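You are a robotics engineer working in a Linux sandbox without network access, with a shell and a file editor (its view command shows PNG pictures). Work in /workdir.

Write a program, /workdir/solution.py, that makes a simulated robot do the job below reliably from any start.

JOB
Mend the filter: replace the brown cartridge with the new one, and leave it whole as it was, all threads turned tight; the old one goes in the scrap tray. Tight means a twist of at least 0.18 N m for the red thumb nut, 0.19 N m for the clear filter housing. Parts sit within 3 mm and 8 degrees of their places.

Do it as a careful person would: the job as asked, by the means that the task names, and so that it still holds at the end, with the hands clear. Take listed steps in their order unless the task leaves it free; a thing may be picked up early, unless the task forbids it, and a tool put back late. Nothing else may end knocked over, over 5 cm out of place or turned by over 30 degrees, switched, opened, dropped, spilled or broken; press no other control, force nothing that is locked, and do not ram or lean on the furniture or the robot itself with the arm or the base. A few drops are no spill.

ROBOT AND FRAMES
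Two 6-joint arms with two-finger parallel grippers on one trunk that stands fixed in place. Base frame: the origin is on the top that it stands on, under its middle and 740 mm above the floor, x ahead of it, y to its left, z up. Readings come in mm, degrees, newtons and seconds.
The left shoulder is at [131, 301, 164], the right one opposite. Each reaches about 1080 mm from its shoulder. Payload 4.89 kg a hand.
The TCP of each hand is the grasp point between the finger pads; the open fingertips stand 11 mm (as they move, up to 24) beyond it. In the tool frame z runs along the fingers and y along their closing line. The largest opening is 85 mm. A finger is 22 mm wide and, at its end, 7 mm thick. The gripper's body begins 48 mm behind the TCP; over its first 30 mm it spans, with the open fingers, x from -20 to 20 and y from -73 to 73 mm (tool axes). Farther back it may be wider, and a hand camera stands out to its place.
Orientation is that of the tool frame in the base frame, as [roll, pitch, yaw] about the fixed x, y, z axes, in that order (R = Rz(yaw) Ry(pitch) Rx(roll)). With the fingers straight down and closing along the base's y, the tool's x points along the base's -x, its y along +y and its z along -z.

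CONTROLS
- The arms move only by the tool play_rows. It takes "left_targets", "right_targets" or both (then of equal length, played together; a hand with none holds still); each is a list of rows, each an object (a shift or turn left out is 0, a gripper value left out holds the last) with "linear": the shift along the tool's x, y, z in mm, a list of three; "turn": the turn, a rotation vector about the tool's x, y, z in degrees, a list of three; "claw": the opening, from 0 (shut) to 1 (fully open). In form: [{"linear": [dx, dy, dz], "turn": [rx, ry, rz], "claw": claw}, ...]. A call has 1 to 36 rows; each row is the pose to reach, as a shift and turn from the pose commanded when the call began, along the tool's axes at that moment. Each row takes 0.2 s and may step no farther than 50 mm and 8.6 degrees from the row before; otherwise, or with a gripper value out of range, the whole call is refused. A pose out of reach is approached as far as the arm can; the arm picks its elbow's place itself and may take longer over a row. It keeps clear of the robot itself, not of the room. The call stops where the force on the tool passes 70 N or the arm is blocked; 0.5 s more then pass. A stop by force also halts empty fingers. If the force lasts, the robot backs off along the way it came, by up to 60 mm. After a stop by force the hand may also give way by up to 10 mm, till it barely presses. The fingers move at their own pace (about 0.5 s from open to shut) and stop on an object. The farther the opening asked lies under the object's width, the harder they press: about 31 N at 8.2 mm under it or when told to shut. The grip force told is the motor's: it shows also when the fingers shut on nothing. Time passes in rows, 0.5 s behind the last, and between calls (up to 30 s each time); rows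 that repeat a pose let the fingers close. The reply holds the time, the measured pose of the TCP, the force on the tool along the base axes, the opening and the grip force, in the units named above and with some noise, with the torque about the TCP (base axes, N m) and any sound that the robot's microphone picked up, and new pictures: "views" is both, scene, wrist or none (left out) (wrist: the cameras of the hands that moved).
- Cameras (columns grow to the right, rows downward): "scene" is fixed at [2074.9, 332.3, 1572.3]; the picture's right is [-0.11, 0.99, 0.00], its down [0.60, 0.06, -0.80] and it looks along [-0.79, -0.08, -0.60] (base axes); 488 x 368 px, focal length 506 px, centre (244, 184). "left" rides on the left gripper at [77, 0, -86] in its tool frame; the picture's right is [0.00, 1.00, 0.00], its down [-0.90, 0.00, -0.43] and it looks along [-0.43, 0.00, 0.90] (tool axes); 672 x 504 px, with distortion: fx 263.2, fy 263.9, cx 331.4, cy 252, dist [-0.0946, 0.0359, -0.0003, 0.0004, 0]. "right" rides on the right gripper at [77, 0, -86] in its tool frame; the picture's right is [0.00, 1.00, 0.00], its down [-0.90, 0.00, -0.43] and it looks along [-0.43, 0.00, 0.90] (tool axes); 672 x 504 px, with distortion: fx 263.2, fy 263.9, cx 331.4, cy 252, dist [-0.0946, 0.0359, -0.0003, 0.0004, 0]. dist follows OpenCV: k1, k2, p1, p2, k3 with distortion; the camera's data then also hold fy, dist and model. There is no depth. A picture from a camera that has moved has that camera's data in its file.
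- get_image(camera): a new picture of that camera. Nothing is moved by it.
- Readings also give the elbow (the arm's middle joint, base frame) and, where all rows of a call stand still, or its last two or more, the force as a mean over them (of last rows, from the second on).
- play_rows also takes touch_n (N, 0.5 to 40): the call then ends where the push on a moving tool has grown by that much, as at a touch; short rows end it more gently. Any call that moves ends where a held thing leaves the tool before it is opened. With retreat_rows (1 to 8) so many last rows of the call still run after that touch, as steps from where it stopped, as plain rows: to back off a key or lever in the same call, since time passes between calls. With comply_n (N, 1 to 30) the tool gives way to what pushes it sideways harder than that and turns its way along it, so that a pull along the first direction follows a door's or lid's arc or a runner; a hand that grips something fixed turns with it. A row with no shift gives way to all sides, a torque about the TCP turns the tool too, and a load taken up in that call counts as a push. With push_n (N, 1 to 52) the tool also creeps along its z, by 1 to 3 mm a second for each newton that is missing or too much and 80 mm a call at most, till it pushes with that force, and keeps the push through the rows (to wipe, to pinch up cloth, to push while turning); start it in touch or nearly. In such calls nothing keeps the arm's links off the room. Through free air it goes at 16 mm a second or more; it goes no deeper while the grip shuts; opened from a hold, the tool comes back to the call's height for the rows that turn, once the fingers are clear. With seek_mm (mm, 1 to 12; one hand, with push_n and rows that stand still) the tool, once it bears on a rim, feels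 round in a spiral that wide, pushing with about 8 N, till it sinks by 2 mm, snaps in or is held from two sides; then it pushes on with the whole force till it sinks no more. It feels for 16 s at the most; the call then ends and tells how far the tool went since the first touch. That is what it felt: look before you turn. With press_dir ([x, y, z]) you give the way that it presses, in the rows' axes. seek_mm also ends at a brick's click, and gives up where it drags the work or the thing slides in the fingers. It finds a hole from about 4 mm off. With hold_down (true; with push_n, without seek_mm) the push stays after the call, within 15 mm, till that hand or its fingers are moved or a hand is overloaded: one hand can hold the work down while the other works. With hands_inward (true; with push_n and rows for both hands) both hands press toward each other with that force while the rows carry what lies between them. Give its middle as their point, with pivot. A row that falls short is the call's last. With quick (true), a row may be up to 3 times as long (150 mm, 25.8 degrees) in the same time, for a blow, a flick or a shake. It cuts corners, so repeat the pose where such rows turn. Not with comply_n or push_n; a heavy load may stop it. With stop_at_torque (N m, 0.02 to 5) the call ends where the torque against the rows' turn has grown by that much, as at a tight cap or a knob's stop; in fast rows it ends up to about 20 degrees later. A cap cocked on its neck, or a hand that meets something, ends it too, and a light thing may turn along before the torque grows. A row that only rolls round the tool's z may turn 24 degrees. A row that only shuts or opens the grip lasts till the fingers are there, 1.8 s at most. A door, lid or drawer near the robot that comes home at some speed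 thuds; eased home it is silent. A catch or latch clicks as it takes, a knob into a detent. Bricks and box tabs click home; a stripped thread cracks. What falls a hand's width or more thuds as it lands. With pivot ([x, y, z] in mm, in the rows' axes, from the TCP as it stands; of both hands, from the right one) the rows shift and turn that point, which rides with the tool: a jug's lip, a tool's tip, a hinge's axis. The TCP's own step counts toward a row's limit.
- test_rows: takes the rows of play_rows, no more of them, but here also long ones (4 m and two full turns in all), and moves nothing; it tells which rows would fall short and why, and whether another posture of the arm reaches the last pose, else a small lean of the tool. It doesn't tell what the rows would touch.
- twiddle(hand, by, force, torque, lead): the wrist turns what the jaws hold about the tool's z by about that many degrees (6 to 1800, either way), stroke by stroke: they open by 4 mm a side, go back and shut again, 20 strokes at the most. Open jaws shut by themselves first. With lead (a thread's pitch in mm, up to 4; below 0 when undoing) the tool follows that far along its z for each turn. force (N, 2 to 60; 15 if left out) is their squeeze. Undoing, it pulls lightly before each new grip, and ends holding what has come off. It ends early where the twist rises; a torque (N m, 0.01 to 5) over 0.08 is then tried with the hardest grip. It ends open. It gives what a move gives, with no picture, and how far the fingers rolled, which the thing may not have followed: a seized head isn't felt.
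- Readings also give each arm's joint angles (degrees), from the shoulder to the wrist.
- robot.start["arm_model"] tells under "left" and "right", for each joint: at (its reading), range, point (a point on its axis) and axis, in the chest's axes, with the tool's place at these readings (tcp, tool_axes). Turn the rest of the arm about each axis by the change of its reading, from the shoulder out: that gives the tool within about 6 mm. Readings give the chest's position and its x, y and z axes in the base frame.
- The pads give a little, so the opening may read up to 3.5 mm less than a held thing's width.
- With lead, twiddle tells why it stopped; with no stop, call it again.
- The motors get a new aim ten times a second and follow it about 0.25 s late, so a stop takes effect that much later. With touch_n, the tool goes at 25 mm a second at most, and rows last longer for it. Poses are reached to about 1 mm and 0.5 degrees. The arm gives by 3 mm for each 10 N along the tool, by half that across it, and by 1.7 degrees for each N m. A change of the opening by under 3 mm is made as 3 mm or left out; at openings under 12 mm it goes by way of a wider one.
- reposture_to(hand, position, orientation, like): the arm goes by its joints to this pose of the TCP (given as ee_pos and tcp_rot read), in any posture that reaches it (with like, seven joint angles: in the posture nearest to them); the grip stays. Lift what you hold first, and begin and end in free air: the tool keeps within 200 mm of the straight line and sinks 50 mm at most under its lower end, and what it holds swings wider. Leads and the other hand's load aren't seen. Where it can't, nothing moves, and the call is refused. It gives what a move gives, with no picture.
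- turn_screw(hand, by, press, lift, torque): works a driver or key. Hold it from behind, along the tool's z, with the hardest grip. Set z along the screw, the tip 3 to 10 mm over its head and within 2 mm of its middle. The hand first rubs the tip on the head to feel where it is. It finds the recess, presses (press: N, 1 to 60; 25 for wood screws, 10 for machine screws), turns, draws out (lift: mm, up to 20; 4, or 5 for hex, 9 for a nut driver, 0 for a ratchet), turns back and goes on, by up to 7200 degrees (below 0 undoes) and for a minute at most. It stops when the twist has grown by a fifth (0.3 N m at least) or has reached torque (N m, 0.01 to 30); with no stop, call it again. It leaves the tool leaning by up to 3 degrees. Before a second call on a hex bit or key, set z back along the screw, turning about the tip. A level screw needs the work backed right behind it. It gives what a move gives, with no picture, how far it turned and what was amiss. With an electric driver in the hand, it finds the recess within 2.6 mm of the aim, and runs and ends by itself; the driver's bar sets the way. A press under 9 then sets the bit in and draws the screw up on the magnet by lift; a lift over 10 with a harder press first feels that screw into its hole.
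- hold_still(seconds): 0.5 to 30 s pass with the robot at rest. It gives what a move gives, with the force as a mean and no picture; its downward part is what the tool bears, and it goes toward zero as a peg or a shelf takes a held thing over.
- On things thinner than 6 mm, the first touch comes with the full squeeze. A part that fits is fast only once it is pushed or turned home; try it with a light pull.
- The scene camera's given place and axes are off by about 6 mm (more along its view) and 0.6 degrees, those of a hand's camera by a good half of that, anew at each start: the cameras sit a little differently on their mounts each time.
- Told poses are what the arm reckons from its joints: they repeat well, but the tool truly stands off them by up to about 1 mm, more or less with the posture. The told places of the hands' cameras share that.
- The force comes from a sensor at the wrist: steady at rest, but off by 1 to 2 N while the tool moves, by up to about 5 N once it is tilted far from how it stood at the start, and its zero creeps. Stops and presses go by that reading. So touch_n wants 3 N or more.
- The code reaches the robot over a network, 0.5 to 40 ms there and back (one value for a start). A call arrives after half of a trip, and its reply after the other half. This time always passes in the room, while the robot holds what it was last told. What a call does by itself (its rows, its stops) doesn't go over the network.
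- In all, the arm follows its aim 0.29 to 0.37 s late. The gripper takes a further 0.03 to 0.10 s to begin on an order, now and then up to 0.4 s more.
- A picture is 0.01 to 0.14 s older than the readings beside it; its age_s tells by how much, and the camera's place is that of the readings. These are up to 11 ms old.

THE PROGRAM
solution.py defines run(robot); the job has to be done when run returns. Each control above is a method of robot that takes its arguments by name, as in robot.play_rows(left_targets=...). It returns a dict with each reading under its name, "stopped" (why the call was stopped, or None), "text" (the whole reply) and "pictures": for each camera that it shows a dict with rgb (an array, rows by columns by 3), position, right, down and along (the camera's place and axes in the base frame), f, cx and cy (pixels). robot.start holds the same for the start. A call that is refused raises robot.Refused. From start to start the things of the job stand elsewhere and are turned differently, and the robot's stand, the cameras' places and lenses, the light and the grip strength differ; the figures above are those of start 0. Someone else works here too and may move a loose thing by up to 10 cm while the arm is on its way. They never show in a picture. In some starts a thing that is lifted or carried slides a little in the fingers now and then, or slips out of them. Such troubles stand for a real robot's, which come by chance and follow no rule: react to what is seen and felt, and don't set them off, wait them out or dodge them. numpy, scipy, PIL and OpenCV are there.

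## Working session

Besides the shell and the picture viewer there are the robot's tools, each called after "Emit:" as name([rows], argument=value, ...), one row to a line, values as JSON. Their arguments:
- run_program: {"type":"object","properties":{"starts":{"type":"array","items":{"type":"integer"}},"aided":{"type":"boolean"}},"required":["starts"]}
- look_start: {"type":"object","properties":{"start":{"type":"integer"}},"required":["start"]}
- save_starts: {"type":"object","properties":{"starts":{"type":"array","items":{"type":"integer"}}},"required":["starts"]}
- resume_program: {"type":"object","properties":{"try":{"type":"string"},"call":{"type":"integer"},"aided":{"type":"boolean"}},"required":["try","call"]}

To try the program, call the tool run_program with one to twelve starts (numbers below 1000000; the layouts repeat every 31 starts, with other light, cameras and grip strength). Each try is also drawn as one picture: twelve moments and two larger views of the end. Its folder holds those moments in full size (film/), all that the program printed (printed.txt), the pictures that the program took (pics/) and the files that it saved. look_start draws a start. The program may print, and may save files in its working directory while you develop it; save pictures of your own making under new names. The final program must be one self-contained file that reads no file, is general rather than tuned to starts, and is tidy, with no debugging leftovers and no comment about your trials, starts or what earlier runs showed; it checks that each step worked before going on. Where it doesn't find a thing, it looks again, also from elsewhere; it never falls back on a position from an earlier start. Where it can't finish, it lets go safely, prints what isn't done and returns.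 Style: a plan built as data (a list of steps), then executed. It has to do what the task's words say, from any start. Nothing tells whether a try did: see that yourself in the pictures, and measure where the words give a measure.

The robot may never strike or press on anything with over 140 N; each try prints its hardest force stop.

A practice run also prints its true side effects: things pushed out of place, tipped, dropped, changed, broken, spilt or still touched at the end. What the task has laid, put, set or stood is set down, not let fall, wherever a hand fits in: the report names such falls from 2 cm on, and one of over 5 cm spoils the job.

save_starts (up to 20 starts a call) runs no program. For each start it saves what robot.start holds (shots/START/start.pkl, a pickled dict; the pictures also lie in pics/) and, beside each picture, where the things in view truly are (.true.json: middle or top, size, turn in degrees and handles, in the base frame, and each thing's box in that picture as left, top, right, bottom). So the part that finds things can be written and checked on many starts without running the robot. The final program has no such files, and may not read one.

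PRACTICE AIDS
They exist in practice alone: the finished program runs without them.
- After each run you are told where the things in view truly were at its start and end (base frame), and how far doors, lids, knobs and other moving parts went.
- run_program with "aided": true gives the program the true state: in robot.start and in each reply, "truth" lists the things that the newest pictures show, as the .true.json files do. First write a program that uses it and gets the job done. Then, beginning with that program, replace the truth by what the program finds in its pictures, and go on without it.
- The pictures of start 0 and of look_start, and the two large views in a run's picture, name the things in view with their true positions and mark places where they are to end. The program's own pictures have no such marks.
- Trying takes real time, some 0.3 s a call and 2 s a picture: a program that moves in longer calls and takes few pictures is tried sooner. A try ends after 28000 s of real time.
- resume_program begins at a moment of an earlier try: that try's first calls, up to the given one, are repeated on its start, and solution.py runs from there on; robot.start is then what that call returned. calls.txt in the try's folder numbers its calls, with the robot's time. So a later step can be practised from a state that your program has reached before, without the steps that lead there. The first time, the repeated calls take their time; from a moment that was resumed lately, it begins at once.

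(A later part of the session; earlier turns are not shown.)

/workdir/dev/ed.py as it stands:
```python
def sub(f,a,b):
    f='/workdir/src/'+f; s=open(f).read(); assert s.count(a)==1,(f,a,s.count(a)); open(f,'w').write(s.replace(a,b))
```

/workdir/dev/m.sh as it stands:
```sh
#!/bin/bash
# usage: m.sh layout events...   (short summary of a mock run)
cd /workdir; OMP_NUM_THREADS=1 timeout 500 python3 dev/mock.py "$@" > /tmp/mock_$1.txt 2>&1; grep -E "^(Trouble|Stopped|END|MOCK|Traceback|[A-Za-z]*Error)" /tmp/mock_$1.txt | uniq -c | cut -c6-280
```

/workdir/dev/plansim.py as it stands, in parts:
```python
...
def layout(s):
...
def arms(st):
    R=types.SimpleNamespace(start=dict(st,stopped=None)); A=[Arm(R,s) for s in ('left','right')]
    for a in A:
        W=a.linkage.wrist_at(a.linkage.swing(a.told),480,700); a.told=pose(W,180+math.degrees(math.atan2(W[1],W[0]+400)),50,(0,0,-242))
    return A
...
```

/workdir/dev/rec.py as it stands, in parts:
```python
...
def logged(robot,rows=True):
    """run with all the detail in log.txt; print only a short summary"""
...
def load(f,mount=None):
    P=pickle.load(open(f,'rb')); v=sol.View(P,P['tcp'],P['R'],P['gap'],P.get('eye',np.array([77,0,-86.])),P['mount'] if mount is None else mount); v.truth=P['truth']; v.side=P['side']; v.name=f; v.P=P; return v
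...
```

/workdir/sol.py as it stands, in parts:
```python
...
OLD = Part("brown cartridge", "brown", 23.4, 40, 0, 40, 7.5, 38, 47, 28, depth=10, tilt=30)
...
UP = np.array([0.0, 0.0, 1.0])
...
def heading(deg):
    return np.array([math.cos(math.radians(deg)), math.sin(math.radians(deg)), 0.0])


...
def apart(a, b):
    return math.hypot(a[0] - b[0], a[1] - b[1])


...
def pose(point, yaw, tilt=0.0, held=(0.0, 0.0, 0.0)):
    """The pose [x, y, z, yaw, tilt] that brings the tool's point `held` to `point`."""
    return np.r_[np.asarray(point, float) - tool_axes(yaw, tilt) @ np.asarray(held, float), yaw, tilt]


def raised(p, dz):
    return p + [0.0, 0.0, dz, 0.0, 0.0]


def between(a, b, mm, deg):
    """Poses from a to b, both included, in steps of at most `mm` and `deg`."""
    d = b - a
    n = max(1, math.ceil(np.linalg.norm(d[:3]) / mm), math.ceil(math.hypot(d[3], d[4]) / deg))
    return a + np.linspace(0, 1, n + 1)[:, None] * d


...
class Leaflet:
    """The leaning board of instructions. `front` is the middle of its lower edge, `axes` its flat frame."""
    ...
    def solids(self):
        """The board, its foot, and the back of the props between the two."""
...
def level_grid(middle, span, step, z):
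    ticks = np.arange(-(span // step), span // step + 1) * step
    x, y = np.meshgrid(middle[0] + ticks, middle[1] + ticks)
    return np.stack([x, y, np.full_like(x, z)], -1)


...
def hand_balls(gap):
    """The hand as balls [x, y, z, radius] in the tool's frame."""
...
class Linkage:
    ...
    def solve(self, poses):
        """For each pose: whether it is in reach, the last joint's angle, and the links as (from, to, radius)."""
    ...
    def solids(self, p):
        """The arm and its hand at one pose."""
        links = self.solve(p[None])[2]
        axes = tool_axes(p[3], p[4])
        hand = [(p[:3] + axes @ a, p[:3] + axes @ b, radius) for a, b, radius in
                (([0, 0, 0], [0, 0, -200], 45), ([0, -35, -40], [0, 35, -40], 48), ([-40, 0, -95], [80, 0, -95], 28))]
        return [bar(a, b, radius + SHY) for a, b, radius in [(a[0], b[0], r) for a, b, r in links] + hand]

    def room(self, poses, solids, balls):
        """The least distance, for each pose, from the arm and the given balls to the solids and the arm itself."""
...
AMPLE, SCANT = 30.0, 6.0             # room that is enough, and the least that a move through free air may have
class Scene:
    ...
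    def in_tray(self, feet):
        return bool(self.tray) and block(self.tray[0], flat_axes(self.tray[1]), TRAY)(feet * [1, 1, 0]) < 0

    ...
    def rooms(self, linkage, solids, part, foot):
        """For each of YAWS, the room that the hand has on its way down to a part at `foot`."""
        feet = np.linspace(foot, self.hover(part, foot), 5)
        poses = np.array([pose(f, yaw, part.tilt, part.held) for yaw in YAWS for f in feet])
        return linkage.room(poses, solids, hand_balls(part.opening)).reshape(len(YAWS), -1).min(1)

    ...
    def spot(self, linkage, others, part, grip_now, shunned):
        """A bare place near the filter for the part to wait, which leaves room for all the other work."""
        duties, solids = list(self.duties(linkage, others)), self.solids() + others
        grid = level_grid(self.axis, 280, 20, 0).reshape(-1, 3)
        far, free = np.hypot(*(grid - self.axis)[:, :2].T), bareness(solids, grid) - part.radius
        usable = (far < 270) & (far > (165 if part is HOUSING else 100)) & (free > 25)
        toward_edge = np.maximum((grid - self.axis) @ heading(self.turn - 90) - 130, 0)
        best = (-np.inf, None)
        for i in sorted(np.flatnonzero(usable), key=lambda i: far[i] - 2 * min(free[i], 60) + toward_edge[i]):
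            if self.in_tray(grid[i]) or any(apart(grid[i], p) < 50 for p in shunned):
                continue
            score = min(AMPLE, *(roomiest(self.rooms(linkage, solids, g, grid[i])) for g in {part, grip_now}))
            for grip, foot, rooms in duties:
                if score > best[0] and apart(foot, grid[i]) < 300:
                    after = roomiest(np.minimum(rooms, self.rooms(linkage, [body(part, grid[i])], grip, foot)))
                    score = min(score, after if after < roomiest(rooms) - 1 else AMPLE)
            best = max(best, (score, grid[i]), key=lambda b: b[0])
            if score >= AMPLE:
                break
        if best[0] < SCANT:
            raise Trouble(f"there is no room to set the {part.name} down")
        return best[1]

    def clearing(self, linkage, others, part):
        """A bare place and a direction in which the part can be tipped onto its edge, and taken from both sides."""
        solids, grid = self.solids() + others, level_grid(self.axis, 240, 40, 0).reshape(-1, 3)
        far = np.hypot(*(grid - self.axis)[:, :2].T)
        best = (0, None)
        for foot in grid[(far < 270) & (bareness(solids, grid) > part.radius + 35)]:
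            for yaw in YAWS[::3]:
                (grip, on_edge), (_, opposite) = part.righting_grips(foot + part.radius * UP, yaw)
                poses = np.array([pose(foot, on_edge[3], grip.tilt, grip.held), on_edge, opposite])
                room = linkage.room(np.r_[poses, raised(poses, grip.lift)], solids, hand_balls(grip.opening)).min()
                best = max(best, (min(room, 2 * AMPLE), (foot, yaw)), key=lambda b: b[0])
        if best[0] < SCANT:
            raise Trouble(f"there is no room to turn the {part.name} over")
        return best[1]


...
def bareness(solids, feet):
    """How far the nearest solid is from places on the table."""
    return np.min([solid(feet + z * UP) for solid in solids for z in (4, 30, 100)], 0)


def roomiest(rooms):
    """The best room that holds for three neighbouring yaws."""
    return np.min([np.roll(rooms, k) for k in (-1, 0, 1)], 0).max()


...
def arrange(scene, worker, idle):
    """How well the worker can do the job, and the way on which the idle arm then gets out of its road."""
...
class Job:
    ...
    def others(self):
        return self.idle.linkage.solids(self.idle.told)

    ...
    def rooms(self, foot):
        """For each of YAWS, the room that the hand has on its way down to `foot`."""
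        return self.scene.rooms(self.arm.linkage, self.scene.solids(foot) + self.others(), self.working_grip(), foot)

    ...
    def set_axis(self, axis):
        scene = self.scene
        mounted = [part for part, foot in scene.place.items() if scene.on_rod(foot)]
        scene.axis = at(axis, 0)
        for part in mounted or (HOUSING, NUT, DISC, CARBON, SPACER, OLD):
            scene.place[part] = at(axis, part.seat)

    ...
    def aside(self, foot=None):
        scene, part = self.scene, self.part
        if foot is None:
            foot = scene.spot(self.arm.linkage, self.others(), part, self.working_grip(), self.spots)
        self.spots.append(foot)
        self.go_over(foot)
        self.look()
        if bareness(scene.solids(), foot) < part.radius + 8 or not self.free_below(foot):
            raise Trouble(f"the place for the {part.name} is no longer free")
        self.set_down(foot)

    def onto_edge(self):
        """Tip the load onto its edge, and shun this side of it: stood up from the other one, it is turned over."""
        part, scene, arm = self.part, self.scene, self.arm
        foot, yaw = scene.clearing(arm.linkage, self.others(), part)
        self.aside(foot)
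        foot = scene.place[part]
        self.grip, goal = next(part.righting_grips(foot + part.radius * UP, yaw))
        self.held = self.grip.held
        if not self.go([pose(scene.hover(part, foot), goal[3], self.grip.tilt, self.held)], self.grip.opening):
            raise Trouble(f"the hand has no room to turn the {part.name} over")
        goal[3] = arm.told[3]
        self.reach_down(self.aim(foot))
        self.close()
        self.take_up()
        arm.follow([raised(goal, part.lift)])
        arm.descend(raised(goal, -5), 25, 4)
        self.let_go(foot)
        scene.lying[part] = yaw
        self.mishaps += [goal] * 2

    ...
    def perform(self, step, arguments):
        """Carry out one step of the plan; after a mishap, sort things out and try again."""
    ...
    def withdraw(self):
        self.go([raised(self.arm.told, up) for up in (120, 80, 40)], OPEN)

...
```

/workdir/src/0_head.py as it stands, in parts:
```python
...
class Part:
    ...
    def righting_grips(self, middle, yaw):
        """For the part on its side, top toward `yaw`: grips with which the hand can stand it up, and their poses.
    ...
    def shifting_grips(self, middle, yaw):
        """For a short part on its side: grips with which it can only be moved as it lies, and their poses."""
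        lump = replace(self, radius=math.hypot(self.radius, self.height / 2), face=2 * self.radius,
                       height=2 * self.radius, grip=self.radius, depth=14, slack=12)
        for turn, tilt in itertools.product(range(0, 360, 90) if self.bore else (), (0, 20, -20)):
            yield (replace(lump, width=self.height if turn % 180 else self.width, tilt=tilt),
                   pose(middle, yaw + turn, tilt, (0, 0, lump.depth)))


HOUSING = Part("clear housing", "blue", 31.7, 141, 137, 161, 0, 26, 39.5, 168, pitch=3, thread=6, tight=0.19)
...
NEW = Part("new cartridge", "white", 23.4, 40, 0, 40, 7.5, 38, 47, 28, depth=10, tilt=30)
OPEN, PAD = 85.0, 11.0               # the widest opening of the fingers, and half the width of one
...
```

```bash
cd /workdir && grep -vE "^        \. |rough|tray v|fallen" runs/035_start322/log.txt | sed -n '/Done: measure the filter/,$p' | cut -c1-200 | head -70; echo; echo ==== 20;  grep -vE "^        \. |rough|tray v|fallen" runs/035_start20/log.txt | sed -n '/Done: measure the filter/,$p' | cut -c1-200 | head -150
```

```text
Done: measure the filter
    spot (distance,distance,distance,distance) housing housing () -> [ 229.6 -119.8    0. ] 
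    over [ 229.6 -119.8    0. ] tilt 0.0 yaw 320 room 64 of 64
    lower [ 229.6 -119.8    0. ] 45 4 8 -> True 
    spy v21 housing True [ 230.2 -120.     0. ]  TRUE (array([ 230. , -121. ,    0.5]), 0)
Done: unscrew the housing and set it aside
    calibrate ((v13,housing),(v14,housing),(v15,housing),(v16,housing)) [  49.6 -119.8    0. ] -> ([  49.6 -119.9    0. ],[-2.8 -1.2  6.7 -0.   0.  -0. ],0.30) 
Done: measure the nut
Trouble: the hand has no free way with the red thumb nut.
    spot (distance,distance,distance,distance) nut nut ([-150.4 -279.9    0. ]) -> [-130.4 -219.9    0. ] [10s]
    over [-130.4 -219.9    0. ] tilt 0.0 yaw 310 room 38 of 38
    lower [-130.4 -219.9    0. ] 45 4 8 -> True 
    spy v27 nut True [-130.5 -219.5    0. ]  TRUE (array([-130., -220.,    0.]), 0)
    over [-130.5 -219.5    0. ] tilt 0.0 yaw 310 room 38 of 38
    spy v28 nut True [-130.8 -220.     0. ]  TRUE (array([-130., -220.,    0.]), 0)
    spot (distance,distance,distance,distance) nut nut ([-150.4 -279.9    0. ],[-130.4 -219.9    0. ]) -> [269.6   0.1   0. ] [10s]
    over [269.6   0.1   0. ] tilt 0.0 yaw 120 room 41 of 42
    lower [269.6   0.1   0. ] 45 4 8 -> True 
    spy v30 nut True [269.2   0.5   0. ]  TRUE (array([269.,   0.,   0.]), 0)
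Done: unscrew the nut and set it aside
    over [  49.6 -119.9  127. ] tilt 0.0 yaw 90 room 42 of 60
    spot (distance,distance,distance,distance) disc disc () -> [-130.4 -219.9    0. ] [10s]
    over [-130.4 -219.9    0. ] tilt 0.0 yaw 300 room 37 of 37
    lower [-130.4 -219.9    0. ] 45 4 8 -> True 
    spy v32 disc True [-130.2 -220.     0. ]  TRUE (array([-130. , -221. ,    0.5]), 0)
    EDGE teal disc 5.39911251272253 -45 [-113.5 -210.4   31.1  210.    45. ]
Trouble: stood on edge on purpose.
      moved teal pressure disc [-130.0, -221.0, 6.0] -> [-130.0, -221.0, 24.0] tilt 90 v33
    spy v33 disc False [-130.2 -220.     0. ]  TRUE (array([-130. , -221. ,   18.5]), 90)
    spy_lying v33 disc True [-130.  -220.6    0. ] 30.0 TRUE (array([-130. , -221. ,   18.5]), 90)
    spy_lying v34 disc True [-130.  -219.6    0. ] 32.5 TRUE (array([-130. , -221. ,   18.5]), 90)
    over_lying [-130.  -220.6    0. ] grip 17 w 47 tilt -45 r 23 [-146.7 -230.2  101.   390.1   45. ] -> [-146.2 -229.9   31.1  392.5   45. ]
    spot (distance,distance,distance,distance) disc disc ([-130.4 -219.9    0. ]) -> [ 269.6 -239.9    0. ] [27s]
    over [ 269.6 -239.9    0. ] tilt -45 yaw 310 room 55 of 55
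    lower [ 269.6 -239.9    0. ] 45 4 8 -> True 
    spy v36 disc True [ 269.5 -237.9    0. ]  TRUE (array([ 269. , -239. ,   69.5]), 178)
    over [ 269.5 -237.9    0. ] tilt 0.0 yaw 330 room 42 of 42
    spy v37 disc True [ 270.  -238.8    0. ]  TRUE (array([ 269. , -239. ,   69.5]), 178)
    spot (distance,distance,distance,distance) disc disc ([-130.4 -219.9    0. ],[ 269.6 -239.9    0. ]) -> [-170.4 -259.9    0. ] [10s]
    over [-170.4 -259.9    0. ] tilt 0.0 yaw 320 room 41 of 46
    lower [-170.4 -259.9    0. ] 45 4 8 -> True 
    spy v39 disc True [-170.2 -259.2    0. ]  TRUE (array([-170. , -260. ,   69.5]), 180)
Done: set the disc aside
    over [  49.6 -119.9   89. ] tilt 0.0 yaw 270 room 47 of 54
    spot (distance,distance,distance,distance) block block () -> [ 269.6 -239.9    0. ] [15s]
    over [ 269.6 -239.9    0. ] tilt 0.0 yaw 240 room 41 of 44
    lower [ 269.6 -239.9    0. ] 45 4 8 -> True 
    spy v41 block True [ 269.5 -240.6    0. ]  TRUE (array([  50., -120.,   89.]), 0)
Done: set the carbon block aside
    over [  49.6 -119.9   78. ] tilt 0.0 yaw 280 room 39 of 52
    spot (distance,distance,distance,distance) spacer spacer () -> [309.6 -59.9   0. ] [12s]
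    over [309.6 -59.9   0. ] tilt 0.0 yaw 80 room 20 of 20
    lower [309.6 -59.9   0. ] 45 4 8 -> True 
    spy v43 spacer True [309.9 -59.1   0. ]  TRUE (array([  50. , -120. ,   78.5]), 0)
    EDGE blue spacer 10.606454422947227 -45 [296.5 -45.7  32.1 315.   45. ]
Trouble: stood on edge on purpose.
    spy v44 spacer False [309.9 -59.1   0. ]  TRUE (array([  50. , -120. ,   78.5]), 0)
    spy_lying v44 spacer True [314.7 -54.6   0. ] 135.0 TRUE (array([  50. , -120. ,   78.5]), 0)
    spy_lying v45 spacer True [313.7 -55.6   0. ] 137.5 TRUE (array([  50. , -120. ,   78.5]), 0)
    over_lying [314.7 -54.6   0. ] grip 17 w 49 tilt -45 r 24 [328.2 -68.3 101.8 135.   44.9] -> [327.7 -68.4  32.1 137.5  45. ]
    spot !! there is no room to set the blue spacer down
Trouble: there is no room to set the blue spacer down.
    spot !! there is no room to set the blue spacer down
Trouble: there is no room to set the blue spacer down.
    spot !! there is no room to set the blue spacer down
Trouble: there is no room to set the blue spacer down.
    spot !! there is no room to set the blue spacer down
Trouble: there is no room to set the blue spacer down.
    spot !! there is no room to set the blue spacer down
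Trouble: there is no room to set the blue spacer down.

==== 20
Done: measure the filter
    spot (distance,distance,distance,distance) housing housing () -> [ 229.8 -119.9    0. ] 
    over [ 229.8 -119.9    0. ] tilt 0.0 yaw 320 room 60 of 60
    lower [ 229.8 -119.9    0. ] 45 4 8 -> True 
    spy v21 housing True [ 229.3 -120.3    0. ]  TRUE (array([ 230. , -121. ,    0.5]), 0)
Done: unscrew the housing and set it aside
    calibrate ((v13,housing),(v14,housing),(v15,housing),(v16,housing)) [  49.8 -119.9    0. ] -> ([  49.7 -120.1    0. ],[ 2.1 -1.5 -4.6 -0.   0.  -0. ],0.36) 
Done: measure the nut
    over [289.7  -0.1   0. ] tilt 0.0 yaw 370 room 45 of 53
    lower [289.7  -0.1   0. ] 45 4 8 -> True 
    spy v27 nut True [290.1  -0.3   0. ]  TRUE (array([290.,   0.,   0.]), 0)
Trouble: flipped on purpose.
    spy_lying v28 nut True [294.1   3.8   0. ] 150.0 TRUE (array([293.,   4.,   8.]), 90)
    spy_lying v29 nut True [293.1   3.8   0. ] 147.5 TRUE (array([293.,   4.,   8.]), 90)
    over_lying [294.1   3.8   0. ] grip 14 w 31 tilt -45 r 15 [310.7  -6.3  96.7 149.9  45.1] -> [309.3  -6.5  26.8 147.5  45. ]
    spot (distance,distance,distance,distance) nut nut ([289.7  -0.1   0. ]) -> [229.7  -0.1   0. ] [14s]
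    over [229.7  -0.1   0. ] tilt -45 yaw 370 room 43 of 51
    lower [229.7  -0.1   0. ] 45 4 8 -> True 
    spy v31 nut True [230.1   0.4   0. ]  TRUE (array([231.,   0.,   0.]), 180)
    over [230.1   0.4   0. ] tilt 0.0 yaw 130 room 37 of 37
    spy v32 nut True [231.    0.4   0. ]  TRUE (array([231.,   0.,   0.]), 180)
    spot (distance,distance,distance,distance) nut nut ([289.7  -0.1   0. ],[229.7  -0.1   0. ]) -> [-110.3 -180.1    0. ] 
    over [-110.3 -180.1    0. ] tilt 0.0 yaw 180 room 43 of 50
    lower [-110.3 -180.1    0. ] 45 4 8 -> True 
    spy v34 nut True [-110.5 -179.2    0. ]  TRUE (array([-110., -179.,   70.]), 180)
Done: unscrew the nut and set it aside
    over [  49.7 -120.1  127. ] tilt 0.0 yaw 90 room 42 of 59
    spot (distance,distance,distance,distance) disc disc () -> [229.7  -0.1   0. ] [4s]
    over [229.7  -0.1   0. ] tilt 0.0 yaw 130 room 36 of 36
    lower [229.7  -0.1   0. ] 45 4 8 -> True 
    spy v36 disc True [229.9   0.6   0. ]  TRUE (array([230. ,   0. ,   0.5]), 0)
    EDGE teal disc -1.8993413955471379 -45 [213.3  10.2  31.1 330.   45. ]
    EDGE no way
Done: set the disc aside
    over [  49.7 -120.1   89. ] tilt 0.0 yaw 230 room 40 of 54
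    spot (distance,distance,distance,distance) block block () -> [-170.3 -260.1    0. ] [8s]
    over [-170.3 -260.1    0. ] tilt 0.0 yaw 280 room 45 of 48
    lower [-170.3 -260.1    0. ] 45 4 8 -> True 
    spy v38 block True [-170.1 -259.7    0. ]  TRUE (array([  50., -120.,   89.]), 0)
Done: set the carbon block aside
    over [  49.7 -120.1   78. ] tilt 0.0 yaw 240 room 41 of 52
    spot (distance,distance,distance,distance) spacer spacer () -> [ 269.7 -240.1    0. ] [15s]
    over [ 269.7 -240.1    0. ] tilt 0.0 yaw 240 room 42 of 45
    lower [ 269.7 -240.1    0. ] 45 4 8 -> True 
    spy v40 spacer True [ 270.  -240.2    0. ]  TRUE (array([ 269. , -240. ,    0.5]), 0)
    EDGE blue spacer -11.449532489767734 -45 [ 256.6 -226.8   32.1  315.    45. ]
Trouble: stood on edge on purpose.
      moved blue spacer ring [269.0, -240.0, 6.0] -> [276.0, -235.0, 25.0] tilt 90 v41
      moved clear filter housing [230.0, -121.0, 81.0] -> [268.0, -51.0, 33.0] tilt 90 v41
    spy v41 spacer False [ 270.  -240.2    0. ]  TRUE (array([ 276. , -235. ,   19.5]), 90)
    spy_lying v41 spacer True [ 275.1 -235.2    0. ] 137.5 TRUE (array([ 276. , -235. ,   19.5]), 90)
    spy_lying v42 spacer True [ 276.1 -234.2    0. ] 135.0 TRUE (array([ 276. , -235. ,   19.5]), 90)
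    over_lying [ 275.1 -235.2    0. ] grip 17 w 49 tilt -45 r 24 [ 289.3 -248.   102.1  137.5   45. ] -> [ 289.5 -247.6   32.1  135.    45. ]
    spot (distance,distance,distance,distance) spacer spacer ([ 269.7 -240.1    0. ]) -> [209.7  79.9   0. ] [25s]
    over [209.7  79.9   0. ] tilt -45 yaw 330 room 19 of 19
    lower [209.7  79.9   0. ] 45 4 8 -> True 
    spy v44 spacer True [209.   81.2   0. ]  TRUE (array([210. ,  80. ,   0.5]), 180)
    over [209.   81.2   0. ] tilt 0.0 yaw 320 room 27 of 27
    spy v45 spacer True [210.1  80.6   0. ]  TRUE (array([210. ,  80. ,   0.5]), 180)
    spot (distance,distance,distance,distance) spacer spacer ([ 269.7 -240.1    0. ],[209.7  79.9   0. ]) -> [ 309.7 -180.1    0. ] [13s]
    over [ 309.7 -180.1    0. ] tilt 0.0 yaw 280 room 19 of 19
    lower [ 309.7 -180.1    0. ] 45 4 8 -> True 
    spy v47 spacer True [ 310.  -179.7    0. ]  TRUE (array([ 309. , -179. ,   69.5]), 180)
Done: set the spacer aside
    over [  49.7 -120.1   38. ] tilt 30 yaw 370 room 12 of 16
    over [118.8 150.1   4. ] tilt 30 yaw 160 room 22 of 22
    lower [118.8 150.1   4. ] 45 4 8 -> True 
    spy v49 brown True [119.1 150.6   4. ]  TRUE (array([  50., -121.,   38.]), 0)
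Done: put the brown cartridge in the scrap tray
    over [  17.5 -264.9    0. ] tilt 30 yaw 290 room 24 of 24
    spy v50 new True [  19.2 -265.9    0. ]  TRUE (array([  19., -266.,    0.]), 0)
    over [  49.7 -120.1   38. ] tilt 30 yaw 370 room 12 of 16
    lower [  49.7 -120.1   38. ] 120.00 6 12.00 -> True 
    rise_on_rod v52 new -> -1.52 
Done: put the new cartridge on
    over [ 310.  -179.7    0. ] tilt 0.0 yaw 280 room 20 of 20
    spy v53 spacer True [ 310.1 -179.8    0. ]  TRUE (array([ 309. , -179. ,   69.5]), 180)
    over [  49.7 -120.1   78. ] tilt 0.0 yaw 280 room 40 of 52
    lower [  49.7 -120.1   78. ] 80.00 6 12.00 -> True 
    rise_on_rod v55 spacer -> 0.01 
Done: put the spacer back
    over [-170.1 -259.7    0. ] tilt 0.0 yaw 330 room 41 of 48
    spy v56 block True [-170.5 -260.3    0. ]  TRUE (array([-171., -260.,    0.]), 0)
    over [  49.7 -120.1   89. ] tilt 0.0 yaw 280 room 42 of 54
    lower [  49.7 -120.1   89. ] 69.00 6 12.00 -> True 
    rise_on_rod v58 block -> 0.51 
Done: put the carbon block back
    over [229.4   1.4   0. ] tilt 0.0 yaw 130 room 38 of 38
    spy v59 disc True [229.7   0.2   0. ]  TRUE (array([230. ,   0. ,   0.5]), 0)
Trouble: the fingers met something on their way to the teal disc.
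    spy v60 disc True [230.    1.1   0. ]  TRUE (array([230. ,   0. ,   0.5]), 0)
    over [230.    1.1   0. ] tilt 0.0 yaw 220 room 34 of 37
    spy v61 disc True [229.9   0.6   0. ]  TRUE (array([230. ,   0. ,   0.5]), 0)
Trouble: the fingers met something on their way to the teal disc.
      moved clear filter housing [272.0, -54.0, 33.0] -> [282.0, -60.0, 32.0] tilt 90 v62
    spy v62 disc True [230.3   1.1   0. ]  TRUE (array([230. ,   0. ,   0.5]), 0)
    over [230.3   1.1   0. ] tilt 0.0 yaw 320 room 35 of 38
    spy v63 disc True [229.7   0.7   0. ]  TRUE (array([230. ,   0. ,   0.5]), 0)
    over [  49.7 -120.1  127. ] tilt 0.0 yaw 290 room 40 of 59
    lower [  49.7 -120.1  127. ] 31.00 6 4.00 -> True 
    rise_on_rod v65 disc -> 0.37 
Done: put the disc back
    over [-110. -179.    0.] tilt 0.0 yaw 340 room 43 of 50
    spy v66 nut True [-110.8 -179.5    0. ]  TRUE (array([-110., -179.,   70.]), 180)
    over [  49.7 -120.1  145. ] tilt 0.0 yaw 310 room 44 of 64
    lower [  49.7 -120.1  145. ] 13.00 6 3.00 -> False 
    over [289.7  -0.1   0. ] tilt 0.0 yaw 300 room 41 of 51
    lower !! the right arm was held up on its way
Trouble: the right arm was held up on its way.
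    spot (distance,distance,distance,distance) nut nut ([289.7  -0.1   0. ]) -> [-110.3 -180.1    0. ] 
    over [-110.3 -180.1    0. ] tilt 0.0 yaw 350 room 49 of 50
    lower [-110.3 -180.1    0. ] 45 4 8 -> True 
    spy v71 nut True [-100.1 -180.6    0. ]  TRUE (array([-100., -180.,    0.]), 180)
    over [-100.1 -180.6    0. ] tilt 0.0 yaw 350 room 41 of 52
    spy v72 nut True [-100.  -180.6    0. ]  TRUE (array([-100., -180.,    0.]), 180)
    over [  49.7 -120.1  145. ] tilt 0.0 yaw 320 room 42 of 64
    lower [  49.7 -120.1  145. ] 13.00 6 3.00 -> False 
    over [289.7  -0.1   0. ] tilt 0.0 yaw 370 room 43 of 51
    lower !! the right arm was held up on its way
Trouble: the right arm was held up on its way.
    spot (distance,distance,distance,distance) nut nut ([289.7  -0.1   0. ],[-110.3 -180.1    0. ],[289.7  -0.1   0. ]) -> [229.7  -0.1   0. ] [6s]
    over [229.7  -0.1   0. ] tilt 0.0 yaw 130 room 36 of 36
    lower [229.7  -0.1   0. ] 45 4 8 -> True 
    spy v77 nut True [228.5   0.8   0. ]  TRUE (array([228.,   1.,   0.]), 180)
    over [228.5   0.8   0. ] tilt 0.0 yaw 130 room 37 of 37
    spy v78 nut True [228.4   0.9   0. ]  TRUE (array([228.,   1.,   0.]), 180)
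    over [  49.7 -120.1  145. ] tilt 0.0 yaw 160 room 42 of 64
    lower [  49.7 -120.1  145. ] 13.00 6 3.00 -> False 
    over [289.7  -0.1   0. ] tilt 0.0 yaw 120 room 41 of 51
    lower !! the right arm was held up on its way
Trouble: the right arm was held up on its way.
    spot (distance,distance,distance,distance) nut nut ([289.7  -0.1   0. ],[-110.3 -180.1    0. ],[289.7  -0.1   0. ],[229.7  -0.1   0. ]) -> [-150.3 -240.1    0. ] [10s]
    over [-150.3 -240.1    0. ] tilt 0.0 yaw 190 room 50 of 64
    lower [-150.3 -240.1    0. ] 45 4 8 -> True 
    spy v83 nut True [-150.4 -238.8    0. ]  TRUE (array([-151., -239.,    0.]), 180)
    over [-150.4 -238.8    0. ] tilt 0.0 yaw 190 room 49 of 64
    spy v84 nut True [-150.4 -238.7    0. ]  TRUE (array([-151., -239.,    0.]), 180)
    over [  49.7 -120.1  145. ] tilt 0.0 yaw 160 room 42 of 64
    lower [  49.7 -120.1  145. ] 13.00 6 3.00 -> False 
    over [289.7  -0.1   0. ] tilt 0.0 yaw 190 room 43 of 51
    lower !! the right arm was held up on its way
Trouble: the right arm was held up on its way.
    spot (distance,distance,distance,distance) nut nut ([289.7  -0.1   0. ],[-110.3 -180.1    0. ],[289.7  -0.1   0. ],[229.7  -0.1   0. ]) -> [229.7  59.9   0. ] [12s]
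    over [229.7  59.9   0. ] tilt 0.0 yaw 180 room 41 of 53
    lower [229.7  59.9   0. ] 45 4 8 -> True 
    spy v89 nut True [230.1  60.1   0. ]  TRUE (array([230.,  60.,   0.]), 180)
    over [230.1  60.1   0. ] tilt 0.0 yaw 170 room 44 of 51
    spy v90 nut True [229.8  60.2   0. ]  TRUE (array([230.,  60.,   0.]), 180)
    over [  49.7 -120.1  145. ] tilt 0.0 yaw 180 room 42 of 64
    lower [  49.7 -120.1  145. ] 13.00 6 3.00 -> False 
```

```bash
cd /workdir && export OMP_NUM_THREADS=1; cat > /tmp/r.py <<'E'
import sys; sys.path[:0]=['/workdir','/workdir/dev']
from plansim import *
np.set_printoptions(precision=0,suppress=True,linewidth=200)
st,S=layout(3); A=arms(st); w,i=A[1],A[0]
sc,way=arrange(S,w,i); i.told=way[-1]; others=i.linkage.solids(i.told)
print(w.linkage.range, w.linkage.base, w.linkage.offset)
S.place[HOUSING]=np.array([272,-300.5,0]); S.lying[HOUSING]=234; del S.place[NEW]
so=S.solids(S.place[HOUSING])
for grip,goal in HOUSING.righting_grips(S.place[HOUSING]+31.7*UP,234):
    way=between(goal,raised(goal,grip.lift),15,8)
    print(grip.grip,grip.tilt,goal,'ok',w.linkage.solve(way)[0].all(),'self %.0f'%w.linkage.room(way,[],hand_balls(grip.opening)).min(),'all %.0f'%w.linkage.room(way,so+others,hand_balls(grip.opening)).min(),'left',i.linkage.room(way,so,hand_balls(grip.opening)).min().round())
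for yaw in (234,54):
  for tilt in (-30,-15,0,15,30):
    goal=pose(S.place[HOUSING]+31.7*UP,yaw,tilt,(0,0,11)); way=between(goal,raised(goal,70),15,8)
    print(yaw,tilt,w.linkage.solve(way)[0].all(),w.linkage.room(way,so+others,hand_balls(80)).min().round())
E
python3 /tmp/r.py
```

```text
[[-170.  170.]
 [ -95.  112.]
 [   0.    0.]
 [   2.  164.]
 [ -66.  273.]
 [-170.  170.]
 [-175.  175.]] [  60. -420.  164.] 133.97958431206638
95 60 [ 260. -317.   41.  234.  -30.] ok False self -999 all -999 left 2.0
95 75 [ 262. -315.   42.  234.  -15.] ok False self -999 all -999 left 24.0
95 90 [ 263. -312.   43.  234.    0.] ok False self -999 all -999 left 38.0
95 -60 [ 260. -317.   41.  414.   30.] ok False self -999 all -999 left 2.0
95 -75 [ 262. -315.   42.  414.   15.] ok False self -999 all -999 left 24.0
70 60 [ 275. -296.   41.  234.  -30.] ok False self -999 all -999 left 11.0
70 75 [ 276. -294.   42.  234.  -15.] ok False self -999 all -999 left 30.0
70 90 [ 278. -292.   43.  234.    0.] ok False self -999 all -999 left 44.0
70 -60 [ 275. -296.   41.  414.   30.] ok False self -999 all -999 left 11.0
70 -75 [ 276. -294.   42.  414.   15.] ok False self -999 all -999 left 30.0
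120 60 [ 246. -337.   41.  234.  -30.] ok False self -999 all -999 left -6.0
120 75 [ 247. -335.   42.  234.  -15.] ok False self -999 all -999 left 17.0
120 90 [ 249. -332.   43.  234.    0.] ok False self -999 all -999 left 33.0
120 -60 [ 246. -337.   41.  414.   30.] ok False self -999 all -999 left -6.0
120 -75 [ 247. -335.   42.  414.   15.] ok False self -999 all -999 left 17.0
151 60 [ 227. -362.   41.  234.  -30.] ok False self -999 all -999 left -999.0
151 75 [ 229. -360.   42.  234.  -15.] ok False self -999 all -999 left 6.0
151 90 [ 231. -358.   43.  234.    0.] ok False self -999 all -999 left 26.0
151 -60 [ 227. -362.   41.  414.   30.] ok False self -999 all -999 left -999.0
151 -75 [ 229. -360.   42.  414.   15.] ok False self -999 all -999 left 6.0
234 -30 False -999.0
234 -15 False -999.0
234 0 False -999.0
234 15 True 58.0
234 30 True 53.0
54 -30 True 53.0
54 -15 True 58.0
54 0 False -999.0
54 15 False -999.0
54 30 False -999.0
```

```bash
cd /workdir && export OMP_NUM_THREADS=1; python3 - <<'E'
import sys; sys.path.insert(0,'dev')
from ed import sub
sub('0_head.py','''        """For a short part on its side: grips with which it can only be moved as it lies, and their poses."""
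''','''        """For the part on its side: grips with which it can only be moved as it lies, and their poses."""
''')
sub('0_head.py','''        for turn, tilt in itertools.product(range(0, 360, 90) if self.bore else (), (0, 20, -20)):
            yield (replace(lump, width=self.height if turn % 180 else self.width, tilt=tilt),
                   pose(middle, yaw + turn, tilt, (0, 0, lump.depth)))
''','''        for turn, tilt in itertools.product(range(0, 360, 90), (0, 20, -20, 35, -35)):
            width = self.height if turn % 180 else max(self.width, 2 * self.radius)
            if width + lump.slack < OPEN:
                yield replace(lump, width=width, tilt=tilt), pose(middle, yaw + turn, tilt, (0, 0, lump.depth))
''')
sub('e_scene.py','''        """A bare place near the filter for the part to wait, which leaves room for all the other work."""
        duties, solids = list(self.duties(linkage, others)), self.solids() + others
        grid = level_grid(self.axis, 280, 20, 0).reshape(-1, 3)
        far, free = np.hypot(*(grid - self.axis)[:, :2].T), bareness(solids, grid) - part.radius
''','''        """A bare place near the filter for the part. Unless it is only to be gripped anew, it leaves room for work."""
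        duties, solids = list(self.duties(linkage, others)) if grip_now == part else [], self.solids() + others
        grips = {part, grip_now, replace(grip_now, tilt=part.tilt)}
        grid = level_grid(self.axis, 280, 20, 0).reshape(-1, 3)
        far, free = np.hypot(*(grid - self.axis)[:, :2].T), bareness(solids, grid) - grip_now.radius
''')
sub('e_scene.py','''            if self.in_tray(grid[i]) or any(apart(grid[i], p) < 50 for p in shunned):
                continue
            score = min(AMPLE, *(roomiest(self.rooms(linkage, solids, g, grid[i])) for g in {part, grip_now}))
''','''            if self.in_tray(grid[i]):
                continue
            score = min(worth(grid[i], shunned), *(roomiest(self.rooms(linkage, solids, g, grid[i])) for g in grips))
''')
sub('e_scene.py','''    def clearing(self, linkage, others, part):''','''    def clearing(self, linkage, others, part, shunned):''')
sub('e_scene.py','''(min(room, 2 * AMPLE), (foot, yaw))''','''(min(room, worth(foot, shunned)), (foot, yaw))''')
sub('e_scene.py','''        for foot in grid[(far < 270) & (bareness(solids, grid) > part.radius + 35)]:
''','''        for foot in grid[[i for i in np.argsort(far) if far[i] < 270 and bareness(solids, grid[i]) > part.radius + 35]]:
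''')
sub('e_scene.py','''def roomiest(rooms):''','''def worth(foot, shunned):
    """The most room that a place is credited with: one that has been tried before is the last resort."""
    return SCANT if any(apart(foot, place) < 50 for place in shunned) else AMPLE


def roomiest(rooms):''')
sub('f_job.py','scene.clearing(arm.linkage, self.others(), part)','scene.clearing(arm.linkage, self.others(), part, self.spots)')
sub('f_job.py','if bareness(scene.solids(), foot) < part.radius + 8 or','if bareness(scene.solids(), foot) < self.grip.radius + 8 or')
E
python3 dev/build.py; awk 'length>120' sol.py; tail -8 runs/035_start313/calls.txt | cut -c1-150; grep -n "" runs/035_start313/calls.txt | sed -n '555,566p' | cut -c1-150; grep -E "find_turn|tray v" runs/035_start313/log.txt | tail -2 | cut -c1-200; grep -E "^        \. " runs/035_start313/log.txt | sed -n '13,22p' | cut -c1-120
```

```text
566 1190.9 s get_image
567 1194.0 s play_rows
568 1194.9 s play_rows
569 1196.0 s play_rows
570 1196.0 s get_image
571 1199.8 s play_rows
572 1200.7 s play_rows
573 1202.7 s play_rows
555:555 1177.5 s play_rows
556:556 1178.4 s play_rows
557:557 1180.5 s play_rows
558:558 1180.5 s get_image
559:559 1184.2 s play_rows
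560:560 1185.0 s play_rows
561:561 1186.1 s play_rows
562:562 1186.1 s get_image
563:563 1189.0 s play_rows
564:564 1189.9 s play_rows
565:565 1190.9 s play_rows
566:566 1190.9 s get_image
    tray v48 True (array([489. , 180.7,   0. ]), 70) TRUE ([490.0, 179.0, 4.0], 68.0)
    tray v49 True (array([489. , 180.7,   0. ]), 70) TRUE ([490.0, 179.0, 4.0], 68.0)
        . t40 [512.6 211.2 499.9 170.8   0. ] at [512.6 211.5 500.1] f [0.6 0.2 0.5] tz 0.00 gap 85.2 sq 0 
        . t42 [549.4 325.4 499.9 184.7   0. ] at [549.7 325.3 500. ] f [ 0.2 -0.3  0.4] tz -0.01 gap 85.2 sq 0 
        . t44 [557.8 445.2 499.9 198.5   0. ] at [557.9 445.3 499.5] f [ 0.9 -0.4  0. ] tz 0.00 gap 85.2 sq 0 
        . t46 [537.3 563.4 499.9 212.3   0. ] at [537.2 563.3 500.3] f [ 0.2 -0.3  0.3] tz 0.01 gap 85.2 sq 0 
        . t47 [433.8 615.7 547.9 226.2   0. ] at [433.5 615.2 548.1] f [ 0.7 -0.2 -0.1] tz 0.01 gap 85.2 sq 0 
        . t49 [326.1 612.7 607.9 240.    0. ] at [326.  612.6 607.7] f [ 0.5 -0.5  0.4] tz -0.01 gap 85.2 sq 0 
        . t56 [222.5 -10.  330.  340.    0. ] at [222.2  -8.8 330.7] f [ 0.6 -0.3  0.5] tz 0.02 gap 70.1 sq 0 
        . t60 [222.5 -10.  370.  250.   20. ] at [223.   -9.5 370.5] f [0.9 1.  0.6] tz -0.01 gap 70.1 sq 0 
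        . t64 [222.5 -10.  330.  160.    0. ] at [222.3  -9.8 330.3] f [0.5 0.  0.7] tz 0.02 gap 70.1 sq 0 
        . t66 [222.5 -10.  235.  160.    0. ] at [222.6  -9.9 235. ] f [ 0.6 -0.4  0.8] tz 0.01 gap 70.1 sq 0 
```

```bash
cd /workdir && cat > dev/stub_res313.py <<'E'
import sys,pickle,types; sys.path[:0]=['/workdir','/workdir/dev']
import rec, sol, numpy as np
from sol import *
def run(robot):
    st=pickle.load(open('/workdir/shots/3/start.pkl','rb')); now=dict(robot.start); P=pickle.load(open('/workdir/runs/035_start313/v077.pkl','rb'))
    class R:
        start=dict(st,**{k:v for k,v in now.items() if k!='pictures'})
        def __getattr__(s,n): return getattr(robot,n)
    def go(_):
        job=Job(R()); job.idle,job.arm=job.arms; job.arm.eye,job.arm.mount=P['eye'],P['mount']; S=job.scene
        S.turn=45; job.set_axis([226,-14.3]); S.place[NEW]=S.place[OLD]; S.place[OLD]=np.array([489,178,4.]); S.tray=(np.array([489,180.7,0]),70)
        S.leaflet=Leaflet(np.array([-207,84.3,0])-96.5*heading(130),40,220,True); S.place[HOUSING]=np.array([272,-300.5,0]); S.lying[HOUSING]=234
        job.perform(Job.move,(HOUSING,Job.onto_rod)); job.withdraw(); print('Done: all')
    sol.run=go; rec.logged(robot)
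E
cp dev/stub_res313.py solution.py
```

```text
(no output)
```

Emit:
resume_program(try="035_start313", call=565, aided=true)

```text
start 313: the program ran to its end; ended at 1380 s after 83 calls; force stops 0; side effects: none; picture: runs/036_start313/film.png
truly, at the start (base frame, mm): new cartridge middle [323.0, -72.0, 20.0], turned 74.0 degrees; blue spacer ring middle [226.0, -14.0, 83.0], turned 45.0 degrees; black carbon block middle [226.0, -14.0, 108.0], turned 45.0 degrees; teal pressure disc middle [226.0, -14.0, 132.0], turned 45.0 degrees; clear filter housing middle [226.0, -14.0, 107.0], turned 45.0 degrees; brown cartridge middle [226.0, -14.0, 58.0], turned 45.0 degrees; filter scrap top [490.0, 179.0, 4.0], turned 68.0 degrees; scrap tray middle [490.0, 179.0, 18.0], turned 68.0 degrees
truly, at the end (base frame, mm): new cartridge middle [226.0, -14.0, 58.0], turned 41.0 degrees; blue spacer ring middle [226.0, -14.0, 83.0], turned 55.0 degrees; black carbon block middle [226.0, -15.0, 108.0], turned 45.0 degrees; teal pressure disc middle [226.0, -14.0, 132.0], turned 36.0 degrees; clear filter housing middle [226.0, -14.0, 107.0], turned 51.0 degrees; brown cartridge middle [489.0, 178.0, 24.0], turned 95.0 degrees; filter scrap top [490.0, 179.0, 4.0], turned 68.0 degrees
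Trouble: the clear housing is not where it was.
Done: all
```

```bash
cd /workdir && cp keep/sol_v5.py solution.py; grep -vE "^        \. " runs/036_start313/log.txt | cut -c1-200 | head -50
```

```text
      fallen 0.31 [ 273.  -300.5   31.7] 234;
    spy_lying v1 housing False [ 272.  -300.5    0. ] 234 TRUE (array([ 273. , -302. ,  -47.5]), 90)
    spy v1 housing False [ 272.  -300.5    0. ] 234 TRUE (array([ 273. , -302. ,  -47.5]), 90)
Trouble: the clear housing is not where it was.
      fallen 0.95 [ 273.4 -301.3   31.7] 234; 0.55 [ 276.4 -299.3   31.7] 62; 0.29 [ 266.4 -309.3   31.7] 54;
    spy_lying v2 housing True [ 273.4 -301.3    0. ] 234.0 TRUE (array([ 273. , -302. ,  -47.5]), 90)
      fallen 0.42 [ 275.4 -295.3   31.7] 53; 0.35 [ 274.4 -304.3   31.7] 223; 0.33 [ 278.4 -306.3   31.7] 47;
    spy_lying v3 housing False [ 273.4 -301.3    0. ] 234.0 TRUE (array([ 273. , -302. ,  -47.5]), 90)
    spy v3 housing False [ 273.4 -301.3    0. ] 234.0 TRUE (array([ 273. , -302. ,  -47.5]), 90)
    over_lying [ 273.4 -301.3    0. ] grip 32 w 63 tilt -20 r 87 [ 276.2 -297.7  114.9   54.1  -20.1] -> [ 276.2 -297.4   44.9   54.   -20. ]
    spot (distance,distance,distance,distance) housing housing () -> [ 366.  -154.3    0. ] [5s]
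    over [ 366.  -154.3    0. ] tilt -20 yaw 70 room 56 of 76
    lower [ 366.  -154.3    0. ] 45 4 8 -> True 
    spy v5 housing False [ 366.4 -154.3    0. ]  TRUE (array([ 372. , -157. ,  -48.5]), 90)
      fallen 0.72 [ 370.  -158.3   31.7] 250; 0.45 [ 374.  -156.3   31.7] 78; 0.31 [ 375.  -143.3   31.7] 71;
    spy_lying v5 housing True [ 370.  -158.3    0. ] 250.0 TRUE (array([ 372. , -157. ,  -48.5]), 90)
      fallen 0.78 [ 372.  -155.3   31.7] 250; 0.64 [ 379.  -136.3   31.7] 72; 0.38 [ 376.  -142.3   31.7] 245;
    spy_lying v6 housing True [ 372.  -155.3    0. ] 250.0 TRUE (array([ 372. , -157. ,  -48.5]), 90)
    over_lying [ 370.  -158.3    0. ] grip 95 w 63 tilt 60 r 32 [ 363.1 -177.2  142.   250.   -30.2] -> [ 365.2 -174.1   41.2  250.   -30. ]
    spot (distance,distance,distance,distance) housing housing ([ 366.  -154.3    0. ]) -> [ 226.  -194.3    0. ] 
    over [ 226.  -194.3    0. ] tilt 60 yaw 230 room 46 of 74
    lower [ 226.  -194.3    0. ] 45 4 8 -> True 
    spy v8 housing False [ 225.7 -194.3    0. ]  TRUE (array([ 226. , -193. ,    0.5]), 0)
      fallen
    spy_lying v8 housing False [ 225.7 -194.3    0. ]  TRUE (array([ 226. , -193. ,    0.5]), 0)
    spy v9 housing True [ 225.9 -193.4    0. ]  TRUE (array([ 226. , -193. ,    0.5]), 0)
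    over [ 225.9 -193.4    0. ] tilt 0.0 yaw 220 room 64 of 64
    spy v10 housing True [ 225.9 -193.4    0. ]  TRUE (array([ 226. , -193. ,    0.5]), 0)
    over [226.  -14.3  32. ] tilt 0.0 yaw 240 room 64 of 64
    rough v11 housing shift [ 0.3 -0.  -1.3] agree 0.54 foot [226.8 -13.4 178.7] TRUE (array([227. , -13. , 179.5]), 0)
    lower [226.  -14.3  32. ] 126.00 6 3.00 -> True 
    rough v12 housing shift [ 0.4 -0.2 -3. ] agree 0.49 foot [226.4 -14.5  26. ] TRUE (array([226. , -14. ,  26.5]), 0)
    rise_on_rod v12 housing -> -0.53 
Done: all
```

View /workdir/runs/036_start313/film.png

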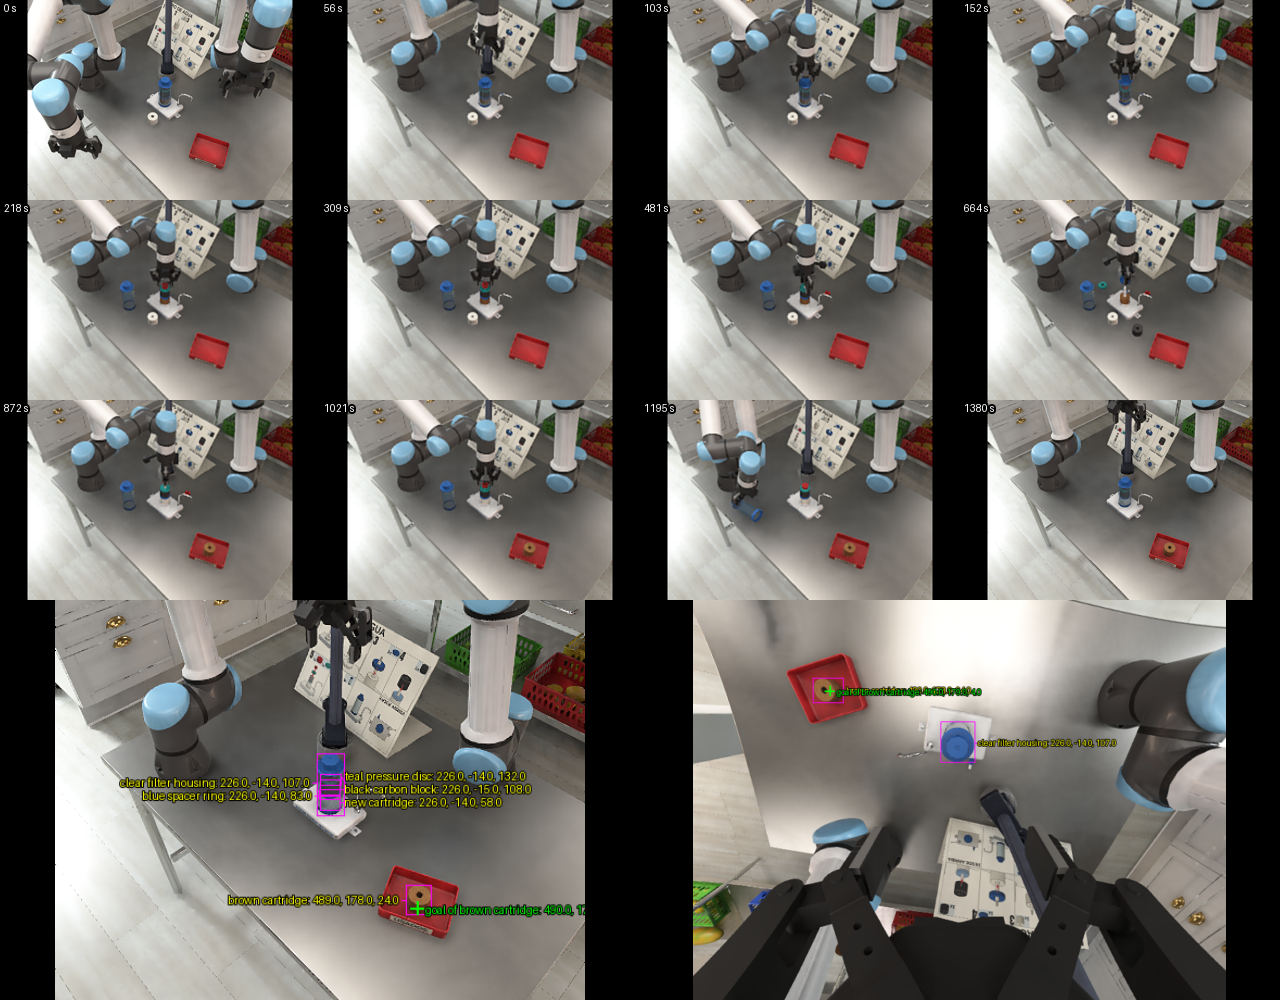

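```bash
cd /workdir && export OMP_NUM_THREADS=1; python3 - <<'E'
import sys; sys.path.insert(0,'dev')
from ed import sub
sub('e_scene.py','''        grips = {part, grip_now, replace(grip_now, tilt=part.tilt)}
''','''        grips = {grip_now, part, replace(grip_now, tilt=part.tilt)}      # as it is put down, and as it is taken again
''')
E
python3 dev/build.py; awk 'length>120' sol.py; python3 -m pyflakes sol.py 2>/dev/null; (python3 dev/plansim.py 12 20 3 > /tmp/p1.txt 2>&1 &); dev/m.sh 12 drop:SPACER:60:lie; cat /tmp/p1.txt; cp sol.py solution.py; cp sol.py keep/sol_v6.py
```

```text
 1 MOCK drop blue spacer [ -45.  -210.    24.3]
 1 Trouble: what the hand held slipped out of it.
 1 END ['12', 'drop:SPACER:60:lie'] t 699 pics 61 cpu 256 least room [11.2, 322, [-58.0, -214.0, 102.0, 20.0, 45.0]] rise [-0.11, -0.07] [[0, 0, 26], [0, 0, 138], [0, 0, 127], [0, 0, 89], [0, 0, 78], [115, 210, 4], [0, 0, 38]]
12 right [-133.  -30.] idle swing -35->60 stroke [170. 350.  36.] [180.   0.][-160.  -60.][-200.    0.][240. 120.][-220. -140.] rooms [16. 52. 26. 64. 34. 37. 50. 64. 22.] 50s
20 right [-55. -30.] idle swing -38->60 stroke [170. 350.  36.] [180.   0.][-160.  -60.][180. 120.][-200.    0.][-220. -140.] rooms [16. 52. 24. 60. 34. 37. 41. 64. 22.] 30s
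3 right [-12. -12.] idle swing -4->60 stroke [160. 340.  36.] [   0. -180.][-80. 120.][160.  60.][-120. -140.][120. 200.] rooms [43. 54. 42. 64. 43. 51. 42. 42. 22.] 20s
```

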